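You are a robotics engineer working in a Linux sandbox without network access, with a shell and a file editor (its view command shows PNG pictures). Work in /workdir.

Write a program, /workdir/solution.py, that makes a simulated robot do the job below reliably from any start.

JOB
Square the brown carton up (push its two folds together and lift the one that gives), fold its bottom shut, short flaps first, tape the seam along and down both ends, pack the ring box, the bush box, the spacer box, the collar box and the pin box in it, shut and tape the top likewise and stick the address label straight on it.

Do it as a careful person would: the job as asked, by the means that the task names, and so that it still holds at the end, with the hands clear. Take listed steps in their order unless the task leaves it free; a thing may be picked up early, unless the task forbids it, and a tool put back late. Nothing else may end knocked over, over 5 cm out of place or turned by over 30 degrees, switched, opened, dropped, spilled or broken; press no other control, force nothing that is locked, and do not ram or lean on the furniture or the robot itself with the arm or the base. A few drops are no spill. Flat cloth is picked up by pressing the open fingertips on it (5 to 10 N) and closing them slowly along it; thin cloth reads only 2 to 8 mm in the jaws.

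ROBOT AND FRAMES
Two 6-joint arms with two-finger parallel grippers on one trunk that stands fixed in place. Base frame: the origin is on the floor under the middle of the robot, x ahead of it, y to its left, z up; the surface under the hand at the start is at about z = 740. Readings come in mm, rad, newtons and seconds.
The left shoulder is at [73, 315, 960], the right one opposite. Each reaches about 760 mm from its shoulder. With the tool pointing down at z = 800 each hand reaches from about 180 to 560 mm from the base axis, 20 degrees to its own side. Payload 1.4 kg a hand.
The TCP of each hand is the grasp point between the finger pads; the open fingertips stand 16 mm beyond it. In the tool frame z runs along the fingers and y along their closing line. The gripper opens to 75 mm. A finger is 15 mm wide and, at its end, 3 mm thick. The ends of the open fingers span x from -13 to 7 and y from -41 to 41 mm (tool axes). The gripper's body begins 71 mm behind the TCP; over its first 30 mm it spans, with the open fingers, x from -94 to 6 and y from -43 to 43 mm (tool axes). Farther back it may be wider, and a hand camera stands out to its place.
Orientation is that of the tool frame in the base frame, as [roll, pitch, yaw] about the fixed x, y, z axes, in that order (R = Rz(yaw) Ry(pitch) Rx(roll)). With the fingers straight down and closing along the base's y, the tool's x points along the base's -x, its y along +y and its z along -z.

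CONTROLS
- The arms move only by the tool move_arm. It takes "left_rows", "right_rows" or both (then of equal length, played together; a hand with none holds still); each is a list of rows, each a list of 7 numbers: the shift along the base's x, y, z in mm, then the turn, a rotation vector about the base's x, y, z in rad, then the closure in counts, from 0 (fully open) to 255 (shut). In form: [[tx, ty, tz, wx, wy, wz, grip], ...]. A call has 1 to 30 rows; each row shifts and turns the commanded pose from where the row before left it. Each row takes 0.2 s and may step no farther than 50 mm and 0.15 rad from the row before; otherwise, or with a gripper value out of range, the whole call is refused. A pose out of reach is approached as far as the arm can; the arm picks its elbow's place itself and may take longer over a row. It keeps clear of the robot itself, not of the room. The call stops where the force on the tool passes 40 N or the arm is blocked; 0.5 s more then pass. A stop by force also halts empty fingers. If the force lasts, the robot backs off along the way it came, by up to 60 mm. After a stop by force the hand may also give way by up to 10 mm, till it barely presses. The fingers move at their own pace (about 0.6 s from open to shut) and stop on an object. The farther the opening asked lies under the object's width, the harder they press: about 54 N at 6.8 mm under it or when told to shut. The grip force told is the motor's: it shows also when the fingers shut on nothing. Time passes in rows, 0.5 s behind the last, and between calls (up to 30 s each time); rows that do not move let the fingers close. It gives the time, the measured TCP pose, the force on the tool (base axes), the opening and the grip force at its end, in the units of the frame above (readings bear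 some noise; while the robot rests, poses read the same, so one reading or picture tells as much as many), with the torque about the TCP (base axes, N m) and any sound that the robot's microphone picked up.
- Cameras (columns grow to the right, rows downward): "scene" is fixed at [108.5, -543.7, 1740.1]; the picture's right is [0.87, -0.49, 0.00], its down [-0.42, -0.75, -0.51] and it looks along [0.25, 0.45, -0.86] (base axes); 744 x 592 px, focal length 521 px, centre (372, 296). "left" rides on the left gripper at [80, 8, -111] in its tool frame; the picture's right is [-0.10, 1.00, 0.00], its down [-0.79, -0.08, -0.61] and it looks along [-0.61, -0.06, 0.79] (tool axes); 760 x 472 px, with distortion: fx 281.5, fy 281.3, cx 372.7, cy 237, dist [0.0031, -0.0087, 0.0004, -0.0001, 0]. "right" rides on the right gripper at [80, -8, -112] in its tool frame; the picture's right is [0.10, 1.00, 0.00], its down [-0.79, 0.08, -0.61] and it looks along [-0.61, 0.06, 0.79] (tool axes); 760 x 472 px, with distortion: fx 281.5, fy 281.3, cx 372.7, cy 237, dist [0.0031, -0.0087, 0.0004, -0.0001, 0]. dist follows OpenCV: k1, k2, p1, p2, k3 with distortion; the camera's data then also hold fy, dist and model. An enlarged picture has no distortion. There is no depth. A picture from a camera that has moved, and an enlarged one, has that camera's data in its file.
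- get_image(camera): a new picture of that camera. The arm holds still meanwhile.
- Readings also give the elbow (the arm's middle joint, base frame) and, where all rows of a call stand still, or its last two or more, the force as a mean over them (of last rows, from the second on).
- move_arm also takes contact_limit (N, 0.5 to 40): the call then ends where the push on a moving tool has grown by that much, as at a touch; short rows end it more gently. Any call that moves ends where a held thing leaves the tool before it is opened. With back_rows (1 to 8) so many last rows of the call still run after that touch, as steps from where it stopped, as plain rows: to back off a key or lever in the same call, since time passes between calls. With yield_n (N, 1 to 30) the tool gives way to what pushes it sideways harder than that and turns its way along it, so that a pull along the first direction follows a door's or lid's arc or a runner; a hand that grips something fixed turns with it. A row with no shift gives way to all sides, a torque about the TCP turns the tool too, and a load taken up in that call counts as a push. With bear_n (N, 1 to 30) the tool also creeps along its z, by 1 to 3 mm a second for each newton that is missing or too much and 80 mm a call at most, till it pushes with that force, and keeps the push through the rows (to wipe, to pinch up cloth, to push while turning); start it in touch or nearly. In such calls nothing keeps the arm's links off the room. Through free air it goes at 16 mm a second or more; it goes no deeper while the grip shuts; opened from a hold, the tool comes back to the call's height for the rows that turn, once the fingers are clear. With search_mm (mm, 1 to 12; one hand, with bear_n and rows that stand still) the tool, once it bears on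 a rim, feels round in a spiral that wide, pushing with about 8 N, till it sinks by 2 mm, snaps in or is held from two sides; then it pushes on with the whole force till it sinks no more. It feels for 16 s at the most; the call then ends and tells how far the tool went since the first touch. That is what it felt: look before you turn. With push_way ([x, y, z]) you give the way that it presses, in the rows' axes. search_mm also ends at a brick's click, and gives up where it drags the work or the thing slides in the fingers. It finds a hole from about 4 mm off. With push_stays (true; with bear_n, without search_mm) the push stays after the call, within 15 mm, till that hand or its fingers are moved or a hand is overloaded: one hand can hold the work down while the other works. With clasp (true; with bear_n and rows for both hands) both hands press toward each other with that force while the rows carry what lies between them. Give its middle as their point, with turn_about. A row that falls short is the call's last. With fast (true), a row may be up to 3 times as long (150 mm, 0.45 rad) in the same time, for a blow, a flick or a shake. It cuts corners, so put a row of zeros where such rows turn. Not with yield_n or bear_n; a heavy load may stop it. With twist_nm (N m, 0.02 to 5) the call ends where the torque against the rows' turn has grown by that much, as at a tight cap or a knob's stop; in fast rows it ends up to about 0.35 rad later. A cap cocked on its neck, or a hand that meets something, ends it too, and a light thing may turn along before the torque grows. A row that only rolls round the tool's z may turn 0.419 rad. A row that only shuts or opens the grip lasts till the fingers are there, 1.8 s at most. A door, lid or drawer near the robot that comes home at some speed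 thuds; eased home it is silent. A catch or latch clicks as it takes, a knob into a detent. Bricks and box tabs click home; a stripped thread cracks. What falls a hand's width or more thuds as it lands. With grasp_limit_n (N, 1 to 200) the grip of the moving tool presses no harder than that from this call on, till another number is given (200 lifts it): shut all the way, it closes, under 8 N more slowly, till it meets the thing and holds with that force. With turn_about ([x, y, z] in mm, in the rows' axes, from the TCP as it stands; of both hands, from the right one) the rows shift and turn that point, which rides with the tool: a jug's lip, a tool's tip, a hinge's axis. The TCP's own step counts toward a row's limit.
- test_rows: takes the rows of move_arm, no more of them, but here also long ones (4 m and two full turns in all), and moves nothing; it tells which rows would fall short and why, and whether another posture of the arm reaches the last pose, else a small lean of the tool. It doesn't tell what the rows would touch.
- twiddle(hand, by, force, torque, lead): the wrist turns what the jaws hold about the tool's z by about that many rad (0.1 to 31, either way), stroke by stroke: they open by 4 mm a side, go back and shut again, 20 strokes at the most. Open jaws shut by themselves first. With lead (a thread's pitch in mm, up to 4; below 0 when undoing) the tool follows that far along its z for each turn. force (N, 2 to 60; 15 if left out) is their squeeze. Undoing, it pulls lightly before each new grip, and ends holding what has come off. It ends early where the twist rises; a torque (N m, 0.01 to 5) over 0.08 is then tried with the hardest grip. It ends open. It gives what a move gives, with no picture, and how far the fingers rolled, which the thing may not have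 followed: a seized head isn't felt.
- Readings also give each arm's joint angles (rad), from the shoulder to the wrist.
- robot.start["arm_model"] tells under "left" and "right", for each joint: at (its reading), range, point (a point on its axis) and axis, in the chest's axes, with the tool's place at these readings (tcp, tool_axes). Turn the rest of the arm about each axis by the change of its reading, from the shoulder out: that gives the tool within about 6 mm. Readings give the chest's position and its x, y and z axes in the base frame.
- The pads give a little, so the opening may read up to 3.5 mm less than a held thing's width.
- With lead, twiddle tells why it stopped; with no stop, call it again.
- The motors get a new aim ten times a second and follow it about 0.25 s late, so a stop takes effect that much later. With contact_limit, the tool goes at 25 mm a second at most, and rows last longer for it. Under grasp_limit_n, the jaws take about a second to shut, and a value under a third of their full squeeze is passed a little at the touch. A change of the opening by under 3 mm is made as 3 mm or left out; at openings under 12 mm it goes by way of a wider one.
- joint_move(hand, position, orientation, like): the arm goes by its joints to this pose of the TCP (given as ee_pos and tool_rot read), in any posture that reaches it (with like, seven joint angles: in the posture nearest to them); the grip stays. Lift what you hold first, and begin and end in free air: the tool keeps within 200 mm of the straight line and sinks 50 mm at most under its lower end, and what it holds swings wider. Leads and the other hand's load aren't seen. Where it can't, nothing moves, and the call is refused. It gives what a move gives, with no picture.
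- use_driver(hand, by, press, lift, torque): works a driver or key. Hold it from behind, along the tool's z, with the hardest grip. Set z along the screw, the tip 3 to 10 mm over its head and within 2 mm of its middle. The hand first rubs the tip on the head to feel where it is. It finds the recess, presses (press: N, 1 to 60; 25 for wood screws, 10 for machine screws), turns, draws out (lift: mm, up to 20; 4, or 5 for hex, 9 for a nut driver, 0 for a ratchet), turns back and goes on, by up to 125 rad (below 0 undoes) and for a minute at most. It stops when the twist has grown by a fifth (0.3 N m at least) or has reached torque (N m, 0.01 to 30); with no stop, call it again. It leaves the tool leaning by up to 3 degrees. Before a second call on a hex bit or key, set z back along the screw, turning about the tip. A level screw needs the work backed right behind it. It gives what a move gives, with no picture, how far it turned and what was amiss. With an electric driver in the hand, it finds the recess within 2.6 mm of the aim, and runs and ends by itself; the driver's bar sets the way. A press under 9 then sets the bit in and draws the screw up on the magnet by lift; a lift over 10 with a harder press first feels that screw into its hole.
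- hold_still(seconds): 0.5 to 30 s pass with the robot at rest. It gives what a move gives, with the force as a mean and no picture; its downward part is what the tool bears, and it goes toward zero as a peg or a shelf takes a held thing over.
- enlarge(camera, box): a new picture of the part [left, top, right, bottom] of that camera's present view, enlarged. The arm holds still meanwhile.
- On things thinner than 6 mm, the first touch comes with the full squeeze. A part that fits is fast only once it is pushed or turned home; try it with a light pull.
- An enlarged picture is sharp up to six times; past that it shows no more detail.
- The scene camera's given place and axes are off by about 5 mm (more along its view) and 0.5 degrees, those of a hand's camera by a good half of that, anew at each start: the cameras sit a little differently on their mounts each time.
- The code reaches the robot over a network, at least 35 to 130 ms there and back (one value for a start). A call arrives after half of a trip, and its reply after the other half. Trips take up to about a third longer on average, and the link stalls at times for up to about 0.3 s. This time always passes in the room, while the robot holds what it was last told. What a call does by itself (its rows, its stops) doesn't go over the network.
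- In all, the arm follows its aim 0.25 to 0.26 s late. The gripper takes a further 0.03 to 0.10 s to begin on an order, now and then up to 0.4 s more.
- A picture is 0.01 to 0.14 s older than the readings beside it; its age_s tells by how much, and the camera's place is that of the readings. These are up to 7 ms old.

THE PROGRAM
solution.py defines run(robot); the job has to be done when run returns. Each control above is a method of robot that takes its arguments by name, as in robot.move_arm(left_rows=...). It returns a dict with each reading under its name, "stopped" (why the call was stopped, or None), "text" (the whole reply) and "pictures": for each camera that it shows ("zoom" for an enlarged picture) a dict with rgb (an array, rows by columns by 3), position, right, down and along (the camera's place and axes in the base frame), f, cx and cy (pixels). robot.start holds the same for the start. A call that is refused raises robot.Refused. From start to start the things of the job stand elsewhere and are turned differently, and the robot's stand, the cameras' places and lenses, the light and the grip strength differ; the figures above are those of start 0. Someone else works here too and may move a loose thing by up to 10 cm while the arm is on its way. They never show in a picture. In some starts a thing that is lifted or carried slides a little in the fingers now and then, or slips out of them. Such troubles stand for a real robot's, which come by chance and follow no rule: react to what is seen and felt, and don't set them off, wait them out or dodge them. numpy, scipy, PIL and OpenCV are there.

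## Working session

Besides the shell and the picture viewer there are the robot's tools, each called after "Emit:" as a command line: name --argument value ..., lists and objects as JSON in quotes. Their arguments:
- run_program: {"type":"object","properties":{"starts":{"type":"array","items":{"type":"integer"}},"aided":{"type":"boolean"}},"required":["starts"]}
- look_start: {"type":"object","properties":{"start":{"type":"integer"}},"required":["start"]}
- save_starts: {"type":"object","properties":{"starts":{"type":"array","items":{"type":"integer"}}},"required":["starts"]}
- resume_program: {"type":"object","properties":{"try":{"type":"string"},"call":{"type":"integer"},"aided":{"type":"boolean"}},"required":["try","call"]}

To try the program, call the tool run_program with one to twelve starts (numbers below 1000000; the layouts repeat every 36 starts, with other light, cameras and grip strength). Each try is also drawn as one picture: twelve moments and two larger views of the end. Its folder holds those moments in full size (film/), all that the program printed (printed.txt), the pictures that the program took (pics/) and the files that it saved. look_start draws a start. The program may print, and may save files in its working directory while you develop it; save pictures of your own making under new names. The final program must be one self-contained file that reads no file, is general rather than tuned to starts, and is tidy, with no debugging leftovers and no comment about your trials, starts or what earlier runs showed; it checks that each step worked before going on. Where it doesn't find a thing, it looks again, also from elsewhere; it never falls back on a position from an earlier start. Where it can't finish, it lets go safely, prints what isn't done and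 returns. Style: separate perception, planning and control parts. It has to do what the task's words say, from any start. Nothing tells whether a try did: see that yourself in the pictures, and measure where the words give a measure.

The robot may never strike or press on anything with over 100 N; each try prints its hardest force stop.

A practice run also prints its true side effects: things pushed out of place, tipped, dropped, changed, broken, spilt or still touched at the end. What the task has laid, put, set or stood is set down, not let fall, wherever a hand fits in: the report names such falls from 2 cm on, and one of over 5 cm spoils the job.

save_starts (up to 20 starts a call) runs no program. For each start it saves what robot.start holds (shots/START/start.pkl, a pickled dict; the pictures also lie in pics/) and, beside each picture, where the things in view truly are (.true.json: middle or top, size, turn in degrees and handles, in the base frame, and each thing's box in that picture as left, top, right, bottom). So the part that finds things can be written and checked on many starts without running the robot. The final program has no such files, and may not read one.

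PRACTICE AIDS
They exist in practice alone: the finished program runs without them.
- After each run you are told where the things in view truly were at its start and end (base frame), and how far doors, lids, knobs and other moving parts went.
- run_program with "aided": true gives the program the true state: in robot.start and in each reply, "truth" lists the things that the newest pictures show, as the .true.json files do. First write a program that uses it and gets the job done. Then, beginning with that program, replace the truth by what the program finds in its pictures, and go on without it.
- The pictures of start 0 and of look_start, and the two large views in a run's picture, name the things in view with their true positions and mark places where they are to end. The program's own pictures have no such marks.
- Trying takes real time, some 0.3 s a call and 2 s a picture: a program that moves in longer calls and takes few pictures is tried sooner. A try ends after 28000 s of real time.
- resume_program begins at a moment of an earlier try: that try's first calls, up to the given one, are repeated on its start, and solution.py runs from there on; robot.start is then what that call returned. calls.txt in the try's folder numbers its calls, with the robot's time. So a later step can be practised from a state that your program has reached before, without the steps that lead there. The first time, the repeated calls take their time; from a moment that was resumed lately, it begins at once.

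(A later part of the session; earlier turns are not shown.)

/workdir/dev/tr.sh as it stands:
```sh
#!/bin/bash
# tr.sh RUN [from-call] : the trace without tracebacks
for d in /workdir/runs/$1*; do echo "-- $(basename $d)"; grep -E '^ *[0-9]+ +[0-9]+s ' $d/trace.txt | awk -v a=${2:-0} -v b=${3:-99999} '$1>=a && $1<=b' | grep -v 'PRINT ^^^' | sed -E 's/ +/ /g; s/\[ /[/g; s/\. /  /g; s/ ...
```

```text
start 16: the program ran to its end; ended at 413 s after 258 calls; force stops 4, the hardest at 40 N; side effects: order carton right is still touched; order carton back is still touched; picture: runs/091_start16/film.png
truly, at the start (base frame, mm): brown carton middle [327.0, 95.0, 742.0], turned -66.0 degrees; ring box middle [323.0, 397.0, 760.0], turned -2.0 degrees; brown carton inside top [286.0, 76.0, 828.0], turned -66.0 degrees; bush box middle [246.0, 360.0, 757.0], turned -1.0 degrees; spacer box middle [581.0, 177.0, 755.0], turned -19.0 degrees; collar box middle [422.0, 287.0, 756.0], turned 171.0 degrees; pin box middle [312.0, -482.0, 754.0], turned 8.0 degrees; address label middle [514.0, 297.0, 815.0], turned -85.0 degrees; brown carton back bottom flap middle [311.0, -99.0, 752.0], turned to 0.0 degrees (shut 90.0, open 0.0); brown carton front bottom flap middle [241.0, 56.0, 742.0], turned to 0.0 degrees (shut 90.0, open 0.0); brown carton left bottom flap middle [230.0, 89.0, 749.0], turned to 0.0 degrees (shut 90.0, open 0.0); brown carton back wall middle [397.0, -60.0, 752.0], turned to 178.0 degrees (shut 90.0, open 0.0); brown carton left wall middle [312.0, 127.0, 749.0], turned to 2.0 degrees (shut 90.0, open 0.0); brown carton back top flap middle [482.0, -21.0, 752.0], turned to 0.0 degrees (shut 90.0, open 0.0); brown carton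 front top flap middle [412.0, 133.0, 742.0], turned to 0.0 degrees (shut 90.0, open 0.0); brown carton left top flap middle [394.0, 164.0, 749.0], turned to 0.0 degrees (shut 90.0, open 0.0)
truly, at the end (base frame, mm): brown carton middle [353.0, -59.0, 744.0], turned -90.0 degrees; ring box middle [323.0, 397.0, 760.0], turned -2.0 degrees; brown carton inside top [309.0, -60.0, 830.0], turned -90.0 degrees; bush box middle [246.0, 360.0, 757.0], turned -1.0 degrees; spacer box middle [581.0, 177.0, 755.0], turned -19.0 degrees; collar box middle [280.0, 551.0, 756.0], turned 179.0 degrees; pin box middle [345.0, -458.0, 754.0], turned -1.0 degrees; address label middle [514.0, 297.0, 815.0], turned -84.0 degrees; brown carton right wall middle [352.0, -265.0, 743.0], turned to 2.0 degrees (shut 90.0, open 0.0); brown carton left wall middle [354.0, -24.0, 751.0], turned to 2.0 degrees (shut 90.0, open 0.0); brown carton back wall middle [352.0, -229.0, 751.0], turned to 178.0 degrees (shut 90.0, open 0.0); brown carton right bottom flap middle [262.0, -264.0, 743.0], turned to 0.0 degrees (shut 90.0, open 0.0); brown carton right top flap middle [442.0, -265.0, 743.0], turned to -0.0 degrees (shut 90.0, open 0.0); brown carton left top flap middle [443.0, -25.0, 751.0], turned to 0.0 degrees (shut 90.0, open 0.0); brown carton left bottom flap middle [264.0, -24.0, 751.0], turned to 0.0 degrees (shut 90.0, open 0.0); brown carton back bottom flap middle [258.0, -229.0, 751.0], turned to 0.0 degrees (shut 90.0, open 0.0)
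truly, parts that move: brown carton back bottom flap turns from 90 (shut) to 0 (open) degrees: 0 at the start, 0 to 0 on the way, 0 at the end; brown carton front bottom flap turns from 90 (shut) to 0 (open) degrees: 0 at the start, 0 to 0.1 on the way, 0.1 at the end; brown carton left bottom flap turns from 90 (shut) to 0 (open) degrees: 0 at the start, 0 to 0 on the way, 0 at the end; brown carton back wall turns from 90 (shut) to 0 (open) degrees: 178 at the start, 178 to 178 on the way, 178 at the end; brown carton left wall turns from 90 (shut) to 0 (open) degrees: 2 at the start, 2 to 2 on the way, 2 at the end; brown carton back top flap turns from 90 (shut) to 0 (open) degrees: 0 at the start, 0 to 0 on the way, 0 at the end; brown carton front top flap turns from 90 (shut) to 0 (open) degrees: 0 at the start, 0 to 0.1 on the way, 0.1 at the end; brown carton left top flap turns from 90 (shut) to 0 (open) degrees: 0 at the start, 0 to 0 on the way, 0 at the end
make room: the grasp missed
make room: the grasp missed
make room: the grasp missed
square the carton up: stopped in row 7 (left hand): the force on the tool passed its limit at 40 N (the readings are from after the stop); the commanded pose is now the measured one
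square the carton up: stopped in row 7 (left hand): the force on the tool passed its limit at 40 N (the readings are from after the stop); the commanded pose is now the measured one
square the carton up: stopped in row 7 (left hand): the force on the tool passed its limit at 40 N (the readings are from after the stop); the commanded pose is now the measured one
square the carton up: stopped in row 7 (left hand): the force on the tool passed its limit at 40 N (the readings are from after the stop); the commanded pose is now the measured one
FAILED square the carton up

start 23: the program ran to its end; ended at 350 s after 221 calls; force stops 4, the hardest at 40 N; side effects: order carton back is still touched; picture: runs/091_start23/film.png
truly, at the start (base frame, mm): brown carton middle [410.0, 47.0, 742.0], turned -94.0 degrees; ring box middle [264.0, 212.0, 760.0], turned -83.0 degrees; brown carton inside top [365.0, 50.0, 828.0], turned -94.0 degrees; bush box middle [262.0, 460.0, 757.0], turned 39.0 degrees; spacer box middle [405.0, 247.0, 755.0], turned -28.0 degrees; collar box middle [301.0, 323.0, 756.0], turned -87.0 degrees; pin box middle [323.0, -506.0, 754.0], turned 132.0 degrees; address label middle [522.0, 280.0, 815.0], turned -97.0 degrees; brown carton back bottom flap middle [305.0, -116.0, 752.0], turned to 0.0 degrees (shut 90.0, open 0.0); brown carton right bottom flap middle [307.0, -152.0, 745.0], turned to -0.0 degrees (shut 90.0, open 0.0); brown carton back wall middle [399.0, -123.0, 752.0], turned to 178.0 degrees (shut 90.0, open 0.0); brown carton front bottom flap middle [316.0, 53.0, 742.0], turned to 0.0 degrees (shut 90.0, open 0.0); brown carton right wall middle [397.0, -158.0, 745.0], turned to 2.0 degrees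 (shut 90.0, open 0.0); brown carton left bottom flap middle [322.0, 88.0, 749.0], turned to 0.0 degrees (shut 90.0, open 0.0); label feeder middle [548.0, 277.0, 777.0], turned -97.0 degrees; brown carton left wall middle [412.0, 82.0, 749.0], turned to 2.0 degrees (shut 90.0, open 0.0)
truly, at the end (base frame, mm): ring box middle [230.0, 232.0, 760.0], turned -59.0 degrees; brown carton inside top [299.0, -47.0, 833.0], turned -89.0 degrees; bush box middle [262.0, 460.0, 757.0], turned 39.0 degrees; spacer box middle [213.0, 329.0, 755.0], turned 91.0 degrees; collar box middle [301.0, 323.0, 756.0], turned -87.0 degrees; pin box middle [356.0, -490.0, 754.0], turned 151.0 degrees; address label middle [522.0, 280.0, 815.0], turned -97.0 degrees; brown carton right wall middle [347.0, -248.0, 742.0], turned to 2.0 degrees (shut 90.0, open 0.0); brown carton left wall middle [342.0, -8.0, 754.0], turned to 2.0 degrees (shut 90.0, open 0.0); brown carton back wall middle [347.0, -213.0, 750.0], turned to 178.0 degrees (shut 90.0, open 0.0); brown carton right bottom flap middle [258.0, -250.0, 742.0], turned to 0.0 degrees (shut 90.0, open 0.0); brown carton right top flap middle [437.0, -246.0, 742.0], turned to 0.0 degrees (shut 90.0, open 0.0); brown carton left top flap middle [432.0, -6.0, 754.0], turned to 0.0 degrees (shut 90.0, open 0.0); brown carton left bottom flap middle [252.0, -10.0, 754.0], turned to 0.0 degrees (shut 90.0, open 0.0); brown carton back bottom flap middle [253.0, -215.0, 750.0], turned to 0.0 degrees (shut 90.0, open 0.0); brown carton back top flap middle [441.0, -211.0, 750.0], turned to 0.0 degrees (shut 90.0, open 0.0)
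truly, parts that move: brown carton back bottom flap turns from 90 (shut) to 0 (open) degrees: 0 at the start, 0 to 0 on the way, 0 at the end; brown carton right bottom flap turns from 90 (shut) to 0 (open) degrees: -0 at the start, -0 to -0 on the way, 0 at the end; brown carton back wall turns from 90 (shut) to 0 (open) degrees: 178 at the start, 178 to 178 on the way, 178 at the end; brown carton front bottom flap turns from 90 (shut) to 0 (open) degrees: 0 at the start, 0 to 0.1 on the way, 0.1 at the end; brown carton right wall turns from 90 (shut) to 0 (open) degrees: 2 at the start, 2 to 2 on the way, 2 at the end; brown carton left bottom flap turns from 90 (shut) to 0 (open) degrees: 0 at the start, 0 to 0 on the way, 0 at the end; brown carton left wall turns from 90 (shut) to 0 (open) degrees: 2 at the start, 2 to 2 on the way, 2 at the end; brown carton left top flap turns from 90 (shut) to 0 (open) degrees: 0 at the start, 0 to 0 on the way, 0 at the end
square the carton up: stopped in row 6 (left hand): the force on the tool passed its limit at 40 N (the readings are from after the stop); the commanded pose is now the measured one
square the carton up: stopped in row 7 (left hand): the force on the tool passed its limit at 40 N (the readings are from after the stop); the commanded pose is now the measured one
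square the carton up: stopped in row 6 (left hand): the force on the tool passed its limit at 40 N (the readings are from after the stop); the commanded pose is now the measured one
square the carton up: stopped in row 7 (left hand): the force on the tool passed its limit at 40 N (the readings are from after the stop); the commanded pose is now the measured one
FAILED square the carton up

start 2: the program ran to its end; ended at 211 s after 136 calls; force stops 0; side effects: none; picture: runs/091_start2/film.png
truly, at the start (base frame, mm): brown carton middle [464.0, -27.0, 742.0], turned -93.0 degrees; ring box middle [379.0, 353.0, 760.0], turned 102.0 degrees; brown carton inside top [420.0, -24.0, 828.0], turned -93.0 degrees; bush box middle [377.0, 196.0, 757.0], turned -134.0 degrees; spacer box middle [466.0, 216.0, 755.0], turned 0.0 degrees; collar box middle [528.0, 309.0, 756.0], turned 64.0 degrees; pin box middle [407.0, -626.0, 754.0], turned -5.0 degrees; address label middle [632.0, 243.0, 815.0], turned -83.0 degrees; brown carton back bottom flap middle [360.0, -191.0, 752.0], turned to 0.0 degrees (shut 90.0, open 0.0); brown carton front bottom flap middle [371.0, -21.0, 742.0], turned to 0.0 degrees (shut 90.0, open 0.0); brown carton left bottom flap middle [377.0, 14.0, 749.0], turned to 0.0 degrees (shut 90.0, open 0.0); brown carton back wall middle [454.0, -196.0, 752.0], turned to 178.0 degrees (shut 90.0, open 0.0); brown carton left wall middle [466.0, 8.0, 749.0], turned to 2.0 degrees (shut 90.0, open 0.0); brown carton back top flap middle [548.0, -202.0, 752.0], turned to 0.0 degrees (shut 90.0, open 0.0); brown carton front top flap middle [558.0, -32.0, 742.0], turned to 0.0 degrees (shut 90.0, open 0.0); brown carton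 left top flap middle [556.0, 3.0, 749.0], turned to 0.0 degrees (shut 90.0, open 0.0)
truly, at the end (base frame, mm): brown carton middle [464.0, -27.0, 742.0], turned -93.0 degrees; ring box middle [360.0, 440.0, 760.0], turned 92.0 degrees; bush box middle [404.0, 386.0, 757.0], turned -89.0 degrees; spacer box middle [323.0, 344.0, 755.0], turned 1.0 degrees; collar box middle [528.0, 309.0, 756.0], turned 64.0 degrees; pin box middle [331.0, -373.0, 754.0], turned 2.0 degrees; address label middle [632.0, 243.0, 815.0], turned -83.0 degrees; delivery note pad middle [530.0, 420.0, 746.0], turned -93.0 degrees; brown carton back bottom flap middle [360.0, -191.0, 752.0], turned to 0.0 degrees (shut 90.0, open 0.0); brown carton back wall middle [454.0, -196.0, 752.0], turned to 178.0 degrees (shut 90.0, open 0.0); red tape gun middle [569.0, -449.0, 769.0], turned -8.0 degrees; brown carton back top flap middle [548.0, -202.0, 752.0], turned to 0.0 degrees (shut 90.0, open 0.0); label feeder middle [658.0, 246.0, 777.0], turned -83.0 degrees; brown carton front bottom flap middle [371.0, -21.0, 742.0], turned to 0.0 degrees (shut 90.0, open 0.0); twine spool middle [610.0, -620.0, 785.0], turned -90.0 degrees; brown carton left bottom flap middle [377.0, 14.0, 749.0], turned to 0.0 degrees (shut 90.0, open 0.0)
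truly, parts that move: brown carton back bottom flap turns from 90 (shut) to 0 (open) degrees: 0 at the start, 0 to 0 on the way, 0 at the end; brown carton front bottom flap turns from 90 (shut) to 0 (open) degrees: 0 at the start, 0 to 0 on the way, 0 at the end; brown carton left bottom flap turns from 90 (shut) to 0 (open) degrees: 0 at the start, 0 to 0 on the way, 0 at the end; brown carton back wall turns from 90 (shut) to 0 (open) degrees: 178 at the start, 178 to 178 on the way, 178 at the end; brown carton left wall turns from 90 (shut) to 0 (open) degrees: 2 at the start, 2 to 2 on the way, 2 at the end; brown carton back top flap turns from 90 (shut) to 0 (open) degrees: 0 at the start, 0 to 0 on the way, 0 at the end; brown carton front top flap turns from 90 (shut) to 0 (open) degrees: 0 at the start, 0 to 0 on the way, 0 at the end; brown carton left top flap turns from 90 (shut) to 0 (open) degrees: 0 at the start, 0 to 0 on the way, 0 at the end
make room: no free place for the box
make room: no free place for the box
make room: no free place for the box
make room: no free place for the box
FAILED make room

start 5: the program ran to its end; ended at 872 s after 453 calls; force stops 0; side effects: order carton front bottom is still touched; order gun is still touched; picture: runs/091_start5/film.png
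truly, at the start (base frame, mm): brown carton middle [434.0, 129.0, 742.0], turned -97.0 degrees; ring box middle [365.0, 308.0, 760.0], turned 102.0 degrees; brown carton inside top [390.0, 134.0, 828.0], turned -97.0 degrees; bush box middle [391.0, 508.0, 757.0], turned -38.0 degrees; spacer box middle [473.0, 356.0, 755.0], turned -18.0 degrees; collar box middle [362.0, 408.0, 756.0], turned 154.0 degrees; pin box middle [497.0, -487.0, 754.0], turned -107.0 degrees; address label middle [632.0, 374.0, 815.0], turned -91.0 degrees; brown carton back bottom flap middle [321.0, -29.0, 752.0], turned to 0.0 degrees (shut 90.0, open 0.0); brown carton right bottom flap middle [320.0, -64.0, 745.0], turned to -0.0 degrees (shut 90.0, open 0.0); brown carton front bottom flap middle [341.0, 140.0, 742.0], turned to 0.0 degrees (shut 90.0, open 0.0); brown carton back wall middle [414.0, -40.0, 752.0], turned to 178.0 degrees (shut 90.0, open 0.0); brown carton left bottom flap middle [349.0, 174.0, 749.0], turned to 0.0 degrees (shut 90.0, open 0.0); brown carton left wall middle [438.0, 164.0, 749.0], turned to 2.0 degrees (shut 90.0, open 0.0); brown carton back top flap middle [507.0, -51.0, 752.0], turned to 0.0 degrees (shut 90.0, open 0.0); brown carton front top flap middle [527.0, 118.0, 742.0], turned to 0.0 degrees (shut 90.0, open 0.0)
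truly, at the end (base frame, mm): brown carton middle [432.0, -226.0, 876.0], turned -49.0 degrees; ring box middle [328.0, 602.0, 760.0], turned 89.0 degrees; brown carton inside top [497.0, -168.0, 921.0], turned -49.0 degrees; bush box middle [391.0, 508.0, 757.0], turned -38.0 degrees; spacer box middle [473.0, 356.0, 755.0], turned -18.0 degrees; collar box middle [362.0, 408.0, 756.0], turned 154.0 degrees; pin box middle [497.0, -487.0, 754.0], turned -107.0 degrees; address label middle [632.0, 374.0, 815.0], turned -91.0 degrees; brown carton left bottom flap middle [446.0, -111.0, 922.0], turned to 91.0 degrees (shut 90.0, open 0.0); brown carton back bottom flap middle [532.0, -141.0, 927.0], turned to 90.2 degrees (shut 90.0, open 0.0); brown carton front bottom flap middle [464.0, -197.0, 927.0], turned to 90.3 degrees (shut 90.0, open 0.0); red tape gun middle [339.0, 11.0, 989.0], turned -53.0 degrees; brown carton left wall middle [418.0, -78.0, 876.0], turned to 89.1 degrees (shut 90.0, open 0.0); brown carton back wall middle [564.0, -113.0, 876.0], turned to 90.9 degrees (shut 90.0, open 0.0); brown carton left top flap middle [418.0, -78.0, 787.0], turned to 1.1 degrees (shut 90.0, open 0.0); brown carton back top flap middle [563.0, -113.0, 783.0], turned to 1.1 degrees (shut 90.0, open 0.0)
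truly, parts that move: brown carton back bottom flap turns from 90 (shut) to 0 (open) degrees: 0 at the start, 0 to 90.3 on the way, 90.2 at the end; brown carton right bottom flap turns from 90 (shut) to 0 (open) degrees: -0 at the start, -0 to 169 on the way, 90.6 at the end; brown carton front bottom flap turns from 90 (shut) to 0 (open) degrees: 0 at the start, 0 to 90.3 on the way, 90.3 at the end; brown carton back wall turns from 90 (shut) to 0 (open) degrees: 178 at the start, 45 to 178 on the way, 90.9 at the end; brown carton left bottom flap turns from 90 (shut) to 0 (open) degrees: 0 at the start, 0 to 169.6 on the way, 91 at the end; brown carton left wall turns from 90 (shut) to 0 (open) degrees: 2 at the start, 2 to 135 on the way, 89.1 at the end; brown carton back top flap turns from 90 (shut) to 0 (open) degrees: 0 at the start, -0.6 to 1.3 on the way, 1.1 at the end; brown carton front top flap turns from 90 (shut) to 0 (open) degrees: 0 at the start, -0.3 to 1.3 on the way, -0 at the end
tape the bottom: the tape gun has shifted in the fingers
tape the bottom: stopped in row 3 (left hand): the arm was blocked (hand on something outside); the commanded pose is now the measured one
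tape the bottom: the tape gun has shifted in the fingers
tape the bottom: out of reach
FAILED tape the bottom

start 30: the program ran to its end; ended at 226 s after 143 calls; force stops 1, the hardest at 44 N; side effects: none; picture: runs/091_start30/film.png
truly, at the start (base frame, mm): brown carton middle [366.0, 85.0, 742.0], turned -75.0 degrees; ring box middle [437.0, 385.0, 760.0], turned -9.0 degrees; brown carton inside top [323.0, 74.0, 828.0], turned -75.0 degrees; bush box middle [238.0, 245.0, 757.0], turned 166.0 degrees; spacer box middle [406.0, 291.0, 755.0], turned -64.0 degrees; collar box middle [274.0, 379.0, 756.0], turned 159.0 degrees; pin box middle [328.0, -472.0, 754.0], turned 108.0 degrees; address label middle [529.0, 347.0, 815.0], turned -91.0 degrees; brown carton back bottom flap middle [319.0, -103.0, 752.0], turned to 0.0 degrees (shut 90.0, open 0.0); brown carton front bottom flap middle [275.0, 61.0, 742.0], turned to 0.0 degrees (shut 90.0, open 0.0); brown carton left bottom flap middle [270.0, 96.0, 749.0], turned to 0.0 degrees (shut 90.0, open 0.0); brown carton back wall middle [409.0, -79.0, 752.0], turned to 178.0 degrees (shut 90.0, open 0.0); brown carton left wall middle [357.0, 119.0, 749.0], turned to 2.0 degrees (shut 90.0, open 0.0); brown carton back top flap middle [500.0, -55.0, 752.0], turned to 0.0 degrees (shut 90.0, open 0.0); delivery note pad middle [430.0, 520.0, 746.0], turned -93.0 degrees; brown carton front top flap middle [456.0, 109.0, 742.0], turned to 0.0 degrees (shut 90.0, open 0.0)
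truly, at the end (base frame, mm): brown carton middle [366.0, 85.0, 742.0], turned -75.0 degrees; ring box middle [475.0, 388.0, 760.0], turned -6.0 degrees; brown carton inside top [323.0, 74.0, 828.0], turned -75.0 degrees; bush box middle [238.0, 245.0, 757.0], turned 166.0 degrees; spacer box middle [273.0, 549.0, 755.0], turned -119.0 degrees; collar box middle [274.0, 379.0, 756.0], turned 159.0 degrees; pin box middle [359.0, -414.0, 754.0], turned 60.0 degrees; address label middle [529.0, 347.0, 815.0], turned -91.0 degrees; label feeder middle [555.0, 347.0, 777.0], turned -91.0 degrees; delivery note pad middle [430.0, 520.0, 746.0], turned -93.0 degrees; red tape gun middle [407.0, -273.0, 769.0], turned 21.0 degrees; twine spool middle [510.0, -520.0, 785.0], turned -90.0 degrees; brown carton left top flap middle [444.0, 142.0, 749.0], turned to 0.0 degrees (shut 90.0, open 0.0); brown carton left wall middle [357.0, 119.0, 749.0], turned to 2.0 degrees (shut 90.0, open 0.0); brown carton front top flap middle [456.0, 109.0, 742.0], turned to 0.0 degrees (shut 90.0, open 0.0); brown carton right bottom flap middle [331.0, -136.0, 745.0], turned to -0.0 degrees (shut 90.0, open 0.0)
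truly, parts that move: brown carton back bottom flap turns from 90 (shut) to 0 (open) degrees: 0 at the start, 0 to 0 on the way, 0 at the end; brown carton front bottom flap turns from 90 (shut) to 0 (open) degrees: 0 at the start, 0 to 0 on the way, 0 at the end; brown carton left bottom flap turns from 90 (shut) to 0 (open) degrees: 0 at the start, 0 to 0 on the way, 0 at the end; brown carton back wall turns from 90 (shut) to 0 (open) degrees: 178 at the start, 178 to 178 on the way, 178 at the end; brown carton left wall turns from 90 (shut) to 0 (open) degrees: 2 at the start, 2 to 2 on the way, 2 at the end; brown carton back top flap turns from 90 (shut) to 0 (open) degrees: 0 at the start, 0 to 0 on the way, 0 at the end; brown carton front top flap turns from 90 (shut) to 0 (open) degrees: 0 at the start, 0 to 0 on the way, 0 at the end; brown carton left top flap turns from 90 (shut) to 0 (open) degrees: 0 at the start, 0 to 0 on the way, 0 at the end
make room: the grasp missed
make room: the grasp missed
make room: the grasp missed
make room: there is no way to grasp the ring box
FAILED make room

start 19: the program did not end by itself; ended at 78 s after 62 calls; force stops 0; side effects: none; picture: runs/091_start19/film.png
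truly, at the start (base frame, mm): brown carton middle [418.0, 97.0, 742.0], turned -82.0 degrees; ring box middle [338.0, 322.0, 760.0], turned 149.0 degrees; brown carton inside top [374.0, 91.0, 828.0], turned -82.0 degrees; bush box middle [379.0, 465.0, 757.0], turned -93.0 degrees; spacer box middle [509.0, 288.0, 755.0], turned 125.0 degrees; collar box middle [536.0, 394.0, 756.0], turned -154.0 degrees; pin box middle [352.0, -443.0, 754.0], turned 99.0 degrees; address label middle [627.0, 302.0, 815.0], turned -93.0 degrees; brown carton left bottom flap middle [324.0, 120.0, 749.0], turned to 0.0 degrees (shut 90.0, open 0.0); brown carton left wall middle [413.0, 132.0, 749.0], turned to 2.0 degrees (shut 90.0, open 0.0); red tape gun middle [522.0, -284.0, 769.0], turned 12.0 degrees; brown carton front bottom flap middle [325.0, 84.0, 742.0], turned to 0.0 degrees (shut 90.0, open 0.0); brown carton left top flap middle [502.0, 145.0, 749.0], turned to 0.0 degrees (shut 90.0, open 0.0); brown carton right bottom flap middle [357.0, -118.0, 745.0], turned to -0.0 degrees (shut 90.0, open 0.0); delivery note pad middle [530.0, 520.0, 746.0], turned -93.0 degrees; brown carton back bottom flap middle [348.0, -84.0, 752.0], turned to 0.0 degrees (shut 90.0, open 0.0)
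truly, at the end (base frame, mm): ring box middle [338.0, 322.0, 760.0], turned 149.0 degrees; brown carton inside top [374.0, 91.0, 828.0], turned -82.0 degrees; bush box middle [379.0, 465.0, 757.0], turned -93.0 degrees; spacer box middle [509.0, 288.0, 755.0], turned 125.0 degrees; collar box middle [536.0, 394.0, 756.0], turned -154.0 degrees; pin box middle [352.0, -443.0, 754.0], turned 99.0 degrees; address label middle [627.0, 302.0, 815.0], turned -93.0 degrees; brown carton back bottom flap middle [348.0, -84.0, 752.0], turned to 0.0 degrees (shut 90.0, open 0.0); brown carton back wall middle [441.0, -71.0, 752.0], turned to 178.0 degrees (shut 90.0, open 0.0); brown carton front bottom flap middle [325.0, 84.0, 742.0], turned to 0.0 degrees (shut 90.0, open 0.0); brown carton back top flap middle [534.0, -58.0, 752.0], turned to 0.0 degrees (shut 90.0, open 0.0); delivery note pad middle [530.0, 520.0, 746.0], turned -93.0 degrees; brown carton left bottom flap middle [324.0, 120.0, 749.0], turned to 0.0 degrees (shut 90.0, open 0.0); red tape gun middle [522.0, -284.0, 769.0], turned 12.0 degrees; brown carton left wall middle [413.0, 132.0, 749.0], turned to 2.0 degrees (shut 90.0, open 0.0); label feeder middle [653.0, 300.0, 777.0], turned -93.0 degrees
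truly, parts that move: brown carton left bottom flap turns from 90 (shut) to 0 (open) degrees: 0 at the start, 0 to 0 on the way, 0 at the end; brown carton left wall turns from 90 (shut) to 0 (open) degrees: 2 at the start, 2 to 2 on the way, 2 at the end; brown carton front bottom flap turns from 90 (shut) to 0 (open) degrees: 0 at the start, 0 to 0 on the way, 0 at the end; brown carton left top flap turns from 90 (shut) to 0 (open) degrees: 0 at the start, 0 to 0 on the way, 0 at the end; brown carton right bottom flap turns from 90 (shut) to 0 (open) degrees: -0 at the start, -0 to -0 on the way, -0 at the end; brown carton back bottom flap turns from 90 (shut) to 0 (open) degrees: 0 at the start, 0 to 0 on the way, 0 at the end; brown carton front top flap turns from 90 (shut) to 0 (open) degrees: 0 at the start, 0 to 0 on the way, 0 at the end; brown carton back wall turns from 90 (shut) to 0 (open) degrees: 178 at the start, 178 to 178 on the way, 178 at the end

start 27: the program did not end by itself; ended at 79 s after 62 calls; force stops 0; side effects: none; picture: runs/091_start27/film.png
truly, at the start (base frame, mm): brown carton middle [356.0, 114.0, 742.0], turned -97.0 degrees; ring box middle [308.0, 448.0, 760.0], turned -105.0 degrees; brown carton inside top [312.0, 120.0, 828.0], turned -97.0 degrees; bush box middle [391.0, 309.0, 757.0], turned 81.0 degrees; spacer box middle [424.0, 397.0, 755.0], turned -63.0 degrees; collar box middle [587.0, 203.0, 756.0], turned 48.0 degrees; pin box middle [324.0, -434.0, 754.0], turned -20.0 degrees; address label middle [535.0, 373.0, 815.0], turned -84.0 degrees; red tape gun middle [426.0, -247.0, 769.0], turned -3.0 degrees; twine spool middle [510.0, -470.0, 785.0], turned -90.0 degrees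; brown carton left bottom flap middle [271.0, 160.0, 749.0], turned to 0.0 degrees (shut 90.0, open 0.0); brown carton left wall middle [360.0, 149.0, 749.0], turned to 2.0 degrees (shut 90.0, open 0.0); brown carton front bottom flap middle [263.0, 125.0, 742.0], turned to 0.0 degrees (shut 90.0, open 0.0); brown carton right wall middle [332.0, -89.0, 745.0], turned to 2.0 degrees (shut 90.0, open 0.0); brown carton right top flap middle [422.0, -100.0, 745.0], turned to -0.0 degrees (shut 90.0, open 0.0); brown carton right bottom flap middle [243.0, -79.0, 745.0], turned to -0.0 degrees (shut 90.0, open 0.0)
truly, at the end (base frame, mm): brown carton middle [356.0, 114.0, 742.0], turned -97.0 degrees; ring box middle [308.0, 448.0, 760.0], turned -105.0 degrees; brown carton inside top [312.0, 120.0, 828.0], turned -97.0 degrees; bush box middle [391.0, 309.0, 757.0], turned 81.0 degrees; spacer box middle [424.0, 397.0, 755.0], turned -63.0 degrees; collar box middle [587.0, 203.0, 756.0], turned 48.0 degrees; address label middle [535.0, 373.0, 815.0], turned -84.0 degrees; brown carton back wall middle [336.0, -54.0, 752.0], turned to 178.0 degrees (shut 90.0, open 0.0); brown carton back bottom flap middle [243.0, -43.0, 752.0], turned to 0.0 degrees (shut 90.0, open 0.0); brown carton back top flap middle [429.0, -65.0, 752.0], turned to 0.0 degrees (shut 90.0, open 0.0); brown carton right top flap middle [422.0, -100.0, 745.0], turned to -0.0 degrees (shut 90.0, open 0.0); red tape gun middle [426.0, -247.0, 769.0], turned -3.0 degrees; label feeder middle [561.0, 376.0, 777.0], turned -84.0 degrees; delivery note pad middle [430.0, 570.0, 746.0], turned -93.0 degrees; brown carton front bottom flap middle [263.0, 125.0, 742.0], turned to 0.0 degrees (shut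 90.0, open 0.0); brown carton left wall middle [360.0, 149.0, 749.0], turned to 2.0 degrees (shut 90.0, open 0.0)
truly, parts that move: brown carton left bottom flap turns from 90 (shut) to 0 (open) degrees: 0 at the start, 0 to 0 on the way, 0 at the end; brown carton left wall turns from 90 (shut) to 0 (open) degrees: 2 at the start, 2 to 2 on the way, 2 at the end; brown carton front bottom flap turns from 90 (shut) to 0 (open) degrees: 0 at the start, 0 to 0 on the way, 0 at the end; brown carton right wall turns from 90 (shut) to 0 (open) degrees: 2 at the start, 2 to 2 on the way, 2 at the end; brown carton right top flap turns from 90 (shut) to 0 (open) degrees: -0 at the start, -0 to -0 on the way, -0 at the end; brown carton right bottom flap turns from 90 (shut) to 0 (open) degrees: -0 at the start, -0 to -0 on the way, -0 at the end; brown carton left top flap turns from 90 (shut) to 0 (open) degrees: 0 at the start, 0 to 0 on the way, 0 at the end; brown carton front top flap turns from 90 (shut) to 0 (open) degrees: 0 at the start, 0 to 0 on the way, 0 at the end
```

```bash
cd /workdir; for s in 19 27; do ls runs/091_start$s | tr '\n' ' '; cat runs/091_start$s/printed.txt | tail -5; tail -3 runs/091_start$s/calls.txt; cat runs/091_start$s/trace.txt | cut -c1-200; done; free -m; W=170 dev/tr.sh 091_start9 | head -50
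```

```text
calls.txt film film.png pics printed.txt solution.py trace.txt 60 78.0 s move_arm
61 78.1 s get_image
62 78.2 s get_image
   0     0s == 0 look over the table
  62    78s carton [421.2   8.3   7.3] z 746 up 0.01 shear -87.7 l=-0 r=-0 n=-0 f=-1 fit 0.89 moved [ 2.6  1.5 -1.3]  | bb=0 fb=0 lb=0 rb=-0 bt=0 rt=-0 bw=178 lw=2 rw=2 1.9s
  62    78s gauge [-9.2  0.2  0. ] -0.8631389756352869 4.70581014594211
  62    78s flat [410.5  92.6 740. ] 7.3 gun [ 415.7 -323.6  769. ] 11.239630225485863 label [618.4 291.5 815. ] {'ring box': array([335.9, 316.4]), 'bush box': array([378.2, 458.1]), 'spacer box': ar
calls.txt film film.png pics printed.txt solution.py trace.txt 60 78.9 s move_arm
61 78.9 s get_image
62 79.0 s get_image
   0     0s == 0 look over the table
  62    79s carton [353.3  32.   -5.4] z 744 up 0.01 shear -87.5 l=-1 r=0 n=0 f=-0 fit 0.86 moved [ 1.4 -0.9 -0.3] err [ 7.3  2.  -2.9] | bb=0 fb=0 bt=0 rt=-0 bw=178 1.9s
  62    79s gauge [ 6.9 -2.2  0. ] 1.2164039841207357 5.26162791366653
  62    79s flat [361.3 116.5 740. ] -5.4 gun [ 340.4 -257.3  769. ] -0.7748132021474939 label [532.1 382.9 815. ] {'ring box': array([308.6, 451.2]), 'bush box': array([393.4, 315. ]), 'spacer box': 
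               total        used        free      shared  buff/cache   available
Mem:            3984         344        3661          13         203        3640
Swap:              0           0           0
-- 091_start9
 0 0s == 0 look over the table
 62 80s carton [344 -24.9 2.4] z 745 up 0.02 shear -87.6 l=-0 r=0 n=0 f=-0 fit 0.86 moved [1.2 1.8 -0.1] err [-1 5.1 -2.1] | bb=0 fb=0 lb=0 bt=0 rt=-0 bw=178 lw=2 rw=2 1.
 62 80s gauge [-1.8 -0.5 0 ] 0.9656320491603627 3.5546560067701876
 62 80s flat [340.4 60 740 ] 2.4 gun [363.5 -349.9 769 ] 2.2200955731863314 label [516.9 342.5 815 ] {'ring box': array([270.1, 282.6]), 'bush box': array([249.7, 416.9])
 62 80s layout [390 -60 0] [380 -25 0] [425 -165 36] [380 25 0] [390 0 0] [440 -135 30] [310 -420 769.] -110.0
 62 80s == 1 make room
 66 116s spacer box [360.4 285 755 ] 61 err [-0 -1.7 0 ] -0.9 tilt 0
 66 116s > pick left lean 12 gap 68 [360.4 285 755 ]/61 2.5 [360.4 285 755 ]
 73 126s gap 45.8
 73 126s > put left lean 12 gap 68 [256 552 755.]/90
 85 145s red tape gun [361.2 -346.9 769 ] 2 err [-6.2 2.6 0 ] 0.0 tilt 0
 85 145s > pick right lean 0 gap 50 [361.2 -346.9 769 ]/2 4.0 [460.6 -328.4 769 ]
 91 155s gap 21.8
 91 155s > put right lean 0 gap 50 [310 -420 769.]/-110
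 99 170s == 2 square the carton up
 105 180s carton [344.2 -20.9 2.5] z 744 up 0.00 shear -87.7 l=-0 r=-0 n=0 f=0 fit 0.74 moved [0.2 4 0.1] err [0.5 3.7 -2.5] | bb=0 fb=0 lb=0 bt=0 ft=0 lt=0 bw=178 lw=2 r
 109 185s carton [343.2 -22.7 2.2] z 745 up 0.01 shear -87.5 l=-0 r=0 n=0 f=-0 fit 0.79 moved [-0.7 2.2 -0.2] err [-0.4 2 -1.9] | bb=0 fb=0 lb=0 rb=-0 bt=0 ft=0 lt=0 bw=1
 109 185s > drag 
 119 200s carton [393.4 -141.2 -0.7] z 744 up 0.00 shear -88.0 l=-0 r=-0 n=0 f=0 fit 0.79 moved [3.4 3.7 -0.7] err [1.2 3.1 -3.5] | bb=0 fb=0 lb=0 rb=0 bt=0 ft=0 lt=0 bw=
 119 200s > take_hold 2.0
 125 210s squeeze 2.0 0 [-3.9 3.3 -3.7] [1.3 -0.3 -4 ]
 126 212s !! stopped stopped in row 7 (left hand): the force on the tool passed its limit at 40 N (the readings are from after the stop); the commanded pose is now the me
 126 212s PRINT square the carton up: stopped in row 7 (left hand): the force on the tool passed its limit at 40 N (the readings are from after the stop); the commanded p
 126 212s > recover
 136 225s carton [393.4 -136.9 -1.3] z 745 up 0.01 shear -88.0 l=-0 r=0 n=0 f=-0 fit 0.77 moved [-0 4.4 -0.5] err [0.9 -2.5 -2.4] | bb=0 fb=0 lb=0 bt=0 ft=0 lt=0 bw=178 l
 140 229s carton [393.3 -130.4 -1.4] z 745 up 0.01 shear -88.0 l=-0 r=0 n=0 f=-0 fit 0.85 moved [-0 10.9 -0.7] err [0.8 4 -2.2] | bb=0 fb=0 lb=0 rb=0 bt=0 rt=-0 bw=178 lw
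 140 229s > drag 
 150 243s carton [391.5 -148.8 1.4] z 745 up 0.00 shear -88.0 l=0 r=0 n=0 f=-0 fit 0.72 moved [1.5 -3.9 1.4] err [1.3 -2.4 -2.3] | bb=0 fb=0 lb=0 rb=0 bt=0 ft=0 lt=0 bw=1
 154 247s carton [391.1 -141.3 1.2] z 746 up 0.01 shear -87.0 l=-1 r=0 n=0 f=0 fit 0.88 moved [1.1 3.6 1.2] err [0.9 5.1 -1.1] | bb=0 fb=0 lb=0 rb=0 bt=0 rt=-0 bw=178 lw=
 154 247s > take_hold 2.0
 159 256s squeeze 2.0 0 [-1.4 2 -2.9] [-0.4 -0.4 -3.3]
 160 258s !! stopped stopped in row 7 (left hand): the force on the tool passed its limit at 40 N (the readings are from after the stop); the commanded pose is now the me
 160 258s PRINT square the carton up: stopped in row 7 (left hand): the force on the tool passed its limit at 40 N (the readings are from after the stop); the commanded p
 160 258s > recover
 170 272s carton [389 -131.3 1.2] z 746 up 0.01 shear -87.0 l=-0 r=0 n=0 f=-0 fit 0.88 moved [-2.1 10.1 0 ] err [-1 4.6 -1.3] | bb=0 fb=0 lb=0 rb=0 bt=0 rt=-0 bw=178 lw=2
 170 272s > take_hold 2.0
 176 282s squeeze 2.0 0 [-2.4 1.9 -2.7] [1.6 -1 -1.9]
 177 284s !! stopped stopped in row 7 (left hand): the force on the tool passed its limit at 40 N (the readings are from after the stop); the commanded pose is now the me
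 177 284s PRINT square the carton up: stopped in row 7 (left hand): the force on the tool passed its limit at 40 N (the readings are from after the stop); the commanded p
 177 284s > recover
 187 298s carton [389.1 -120.6 1.1] z 746 up 0.01 shear -86.9 l=-0 r=0 n=0 f=-0 fit 0.89 moved [0.1 10.7 -0.1] err [-0.7 4.3 -1.2] | bb=0 fb=0 lb=0 rb=0 bt=0 bw=178 lw=2 
 187 298s > drag 
 197 312s carton [392.5 -151.4 0.1] z 745 up 0.00 shear -88.0 l=-0 r=0 n=0 f=-0 fit 0.73 moved [2.5 -6.4 0.1] err [0.7 -2.5 -2.3] | bb=0 fb=0 lb=0 rb=0 bt=0 ft=0 lt=0 bw=
 201 316s carton [392.4 -144.3 0.1] z 745 up 0.01 shear -87.5 l=-0 r=0 n=-0 f=-0 fit 0.88 moved [2.4 0.6 0.1] err [0.7 4.6 -1.8] | bb=0 fb=0 lb=0 rb=0 bt=0 rt=-0 bw=178 l
 201 316s > take_hold 2.0
 207 326s squeeze 2.0 0 [-1.8 1.6 -3.4] [0.4 -1.3 -2.8]
 208 329s !! stopped stopped in row 7 (left hand): the force on the tool passed its limit at 40 N (the readings are from after the stop); the commanded pose is now the me
 208 329s PRINT square the carton up: stopped in row 7 (left hand): the force on the tool passed its limit at 40 N (the readings are from after the stop); the commanded p
 208 329s PRINT FAILED square the carton up
```

```bash
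cd /workdir && dmesg 2>/dev/null | tail -3; cat /sys/fs/cgroup/memory.max /sys/fs/cgroup/memory.events 2>/dev/null; cat dev/fo.py; python3 dev/fo.py 091_start9 122 127; python3 dev/fo.py 091_start23 1 999 left | awk '{print}' | grep -c . ; grep -n "stopped" runs/091_start{8,16,23,30}/trace.txt | grep '!!' | cut -c1-40,190-330; grep -n "def stop_pose" -B12 -A22 src/32_carton_plan.py
```

```text
exec(open('/workdir/dev/lib.py').read())
r=Run(sys.argv[1])
for n in range(int(sys.argv[2]),int(sys.argv[3])+1):
    c=r.calls.get(n)
    if c and c[1]=='move_arm': print(n,*['%s F%s g%.0f e%s q%s'%(h[0],vec(*c[2][h+'_force']),c[2][h+'_finger_gap'],c[3][h][1]-c[3][h][0],np.degrees(np.array(c[2][h+'_joint angles'])[JOINT_READINGS]).round().astype(int)) for h in (sys.argv[4:] or SIDE)])
122 l F[-5.4 -0.6  4. ] g0 e[-2.2  1.1 -0.1] q[ 12  47 107  13  44  14] r F[-0.4 -1.5  2.7] g16 e[-0.5 -0.1  0.4] q[-19  44  97  49  67 -18]
123 l F[-6.2 -0.1  3.7] g0 e[ 3.5 -0.7  0.5] q[ 12  47 107  12  44  14] r F[-2.1 -0.9  3.5] g16 e[-0.1  0.7 -0. ] q[-19  44  97  49  67 -18]
124 l F[-2.  -0.6  2.7] g0 e[-3.2  0.6 -1.9] q[ 12  47 108  12  43  15] r F[-1.7 -0.2  3. ] g16 e[-0.5  0.8 -0.1] q[-19  44  97  49  67 -18]
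125 l F[-7.5  2.2  6.6] g0 e[-3.8  3.3 -3.7] q[ 13  48 107  12  45  15] r F[0.9 0.5 3. ] g16 e[ 1.3 -0.3 -4. ] q[-19  45  97  47  67 -18]
126 l F[-1.4 -0.6  0.4] g0 e[ 1.5 29.2  1. ] q[ 14  48 107  10  46  21] r F[1.8 0.4 0.3] g16 e[-0.9 -5.2 -6.1] q[-17  45  99  45  67 -16]
127 l F[-1.8 -0.8 -4. ] g0 e[-2.4  2.7 -3.3] q[ 14  40 107  19  46  20] r F[-0.6 -0.4  0.7] g16 e[ 0.4 -0.1  0.1] q[-17  45  99  45  67 -16]
165
runs/091_start8/trace.txt:225: 798  1462se is now the measured one ('left', array([ 0.1, -0.5, -0.1]), array([-1.8, -0.3,  0.8])) ('right', array([-2.1, -0.6, 13.1]), array([11.9,  
runs/091_start16/trace.txt:41: 195   325e is now the measured one ('left', array([1.5, 0.1, 0. ]), array([ 4. , 26. ,  1.7])) ('right', array([-1.4,  1. , -0.4]), array([ 0.4, -5.5,
runs/091_start16/trace.txt:47: 211   347e is now the measured one ('left', array([ 0.4, -0.3,  0.2]), array([ 3.8, 26.6, -1.2])) ('right', array([-0.5,  0.8, -0.7]), array([ 0.5, -5
runs/091_start16/trace.txt:53: 228   372e is now the measured one ('left', array([-3.1,  2.1,  2.1]), array([ 4.8, 25.3, -1.2])) ('right', array([0. , 1.2, 0.1]), array([ 0.9, -6.1,
runs/091_start16/trace.txt:62: 258   413e is now the measured one ('left', array([-2.6,  3.3,  3.6]), array([ 3.4, 23.5, -0.8])) ('right', array([ 0. ,  1.1, -0.4]), array([ 2.6, -5
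runs/091_start23/trace.txt:29: 154   255e is now the measured one ('left', array([ 1.4, -0.3,  0.4]), array([-2.5, 33. ,  3.5])) ('right', array([-1.7,  1.5,  0.2]), array([-0.1, -9
runs/091_start23/trace.txt:37: 181   293e is now the measured one ('left', array([0.1, 0. , 1.4]), array([ 3.6, 28.7,  1.1])) ('right', array([-1.4,  0.7,  0.1]), array([-1. , -7.7,
runs/091_start23/trace.txt:43: 196   316e is now the measured one ('left', array([ 0.6, -0.6,  1.1]), array([ 0.9, 31.1,  1.3])) ('right', array([-1.1,  1.2, -0.3]), array([-0.2, -6
runs/091_start23/trace.txt:51: 221   350e is now the measured one ('left', array([0.4, 0.1, 0. ]), array([ 3.6, 29.1,  1.7])) ('right', array([-1.2,  1.2, -0.4]), array([-0.5, -5.9,
runs/091_start30/trace.txt:17: 107   177e is now the measured one ('left', array([-2.4, -1.5,  5.5]), array([ 5.1,  1.9, 45.5])) ('right', array([-0.1, -0.8, -0.8]), array([ 3. , -0
16-    def path_by(detour):
17-        via = flat.toward(goal, 0.5)
18-        via = Pose(via.p + (*detour[:2], 0), flat.toward(goal, detour[2]).R)
19-        return [a.toward(b, share) for a, b in ((flat, via), (via, goal)) for share in (0.25, 0.5, 0.75, 1)]
20-
21-    def room(detour):
22-        return clearance(points_of([flat_solids(frame)[0] for frame in path_by(detour)], 20.0), solids)
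23-
24-    detours = product((0, -25, 25), (0, -25, -50), (0.5, 0.1, 0.9))
25-    return path_by(best_of([(math.hypot(x, y) / 20 + abs(share - 0.5), (x, y, share)) for x, y, share in detours], room, 20)[0])
26-
27-
28:def stop_pose(flat, y, z=-1.0):
29-    """The left fingertips on the table, as a stop for the left fold."""
30-    return flat @ placed((0, y, z), rot_x(-48) @ DOWN, (0, 3, 16))
31-
32-
33-def straddle_pose(flat, angle, gap, y=0.0, z=-1.0):
34-    """The right fingers astride the right fold, when the end walls are raised by angle."""
35-    lean = np.interp(angle, (8, 25, 80, 135), (25, 40, 38, 22))
36-    fold = vec(0, -LENGTH / 2 - WIDTH * cos(angle), 2 * CARD + WIDTH * sin(angle))
37-    return flat @ placed(fold + (0, y + gap * cos(lean), z), rot_x(lean) @ DOWN, (0, gap / 2, 16))
38-
39-
40-def squaring_sweep(flat):
41-    return sweep(flat_solids(flat) + raised(flat, 135).solids(),
42-                 left=[stop_pose(flat, 106), stop_pose(flat, 160), stop_pose(flat, 210, 10)],
43-                 right=[straddle_pose(flat, angle, 20) for angle in (2, 30, 90, 135)])
44-
45-
46-# ----------------------------------------------------------------------------- moving it
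47-
48-CLASP_GAP, SQUEEZE = 64.0, 11.0
49-
50-
```

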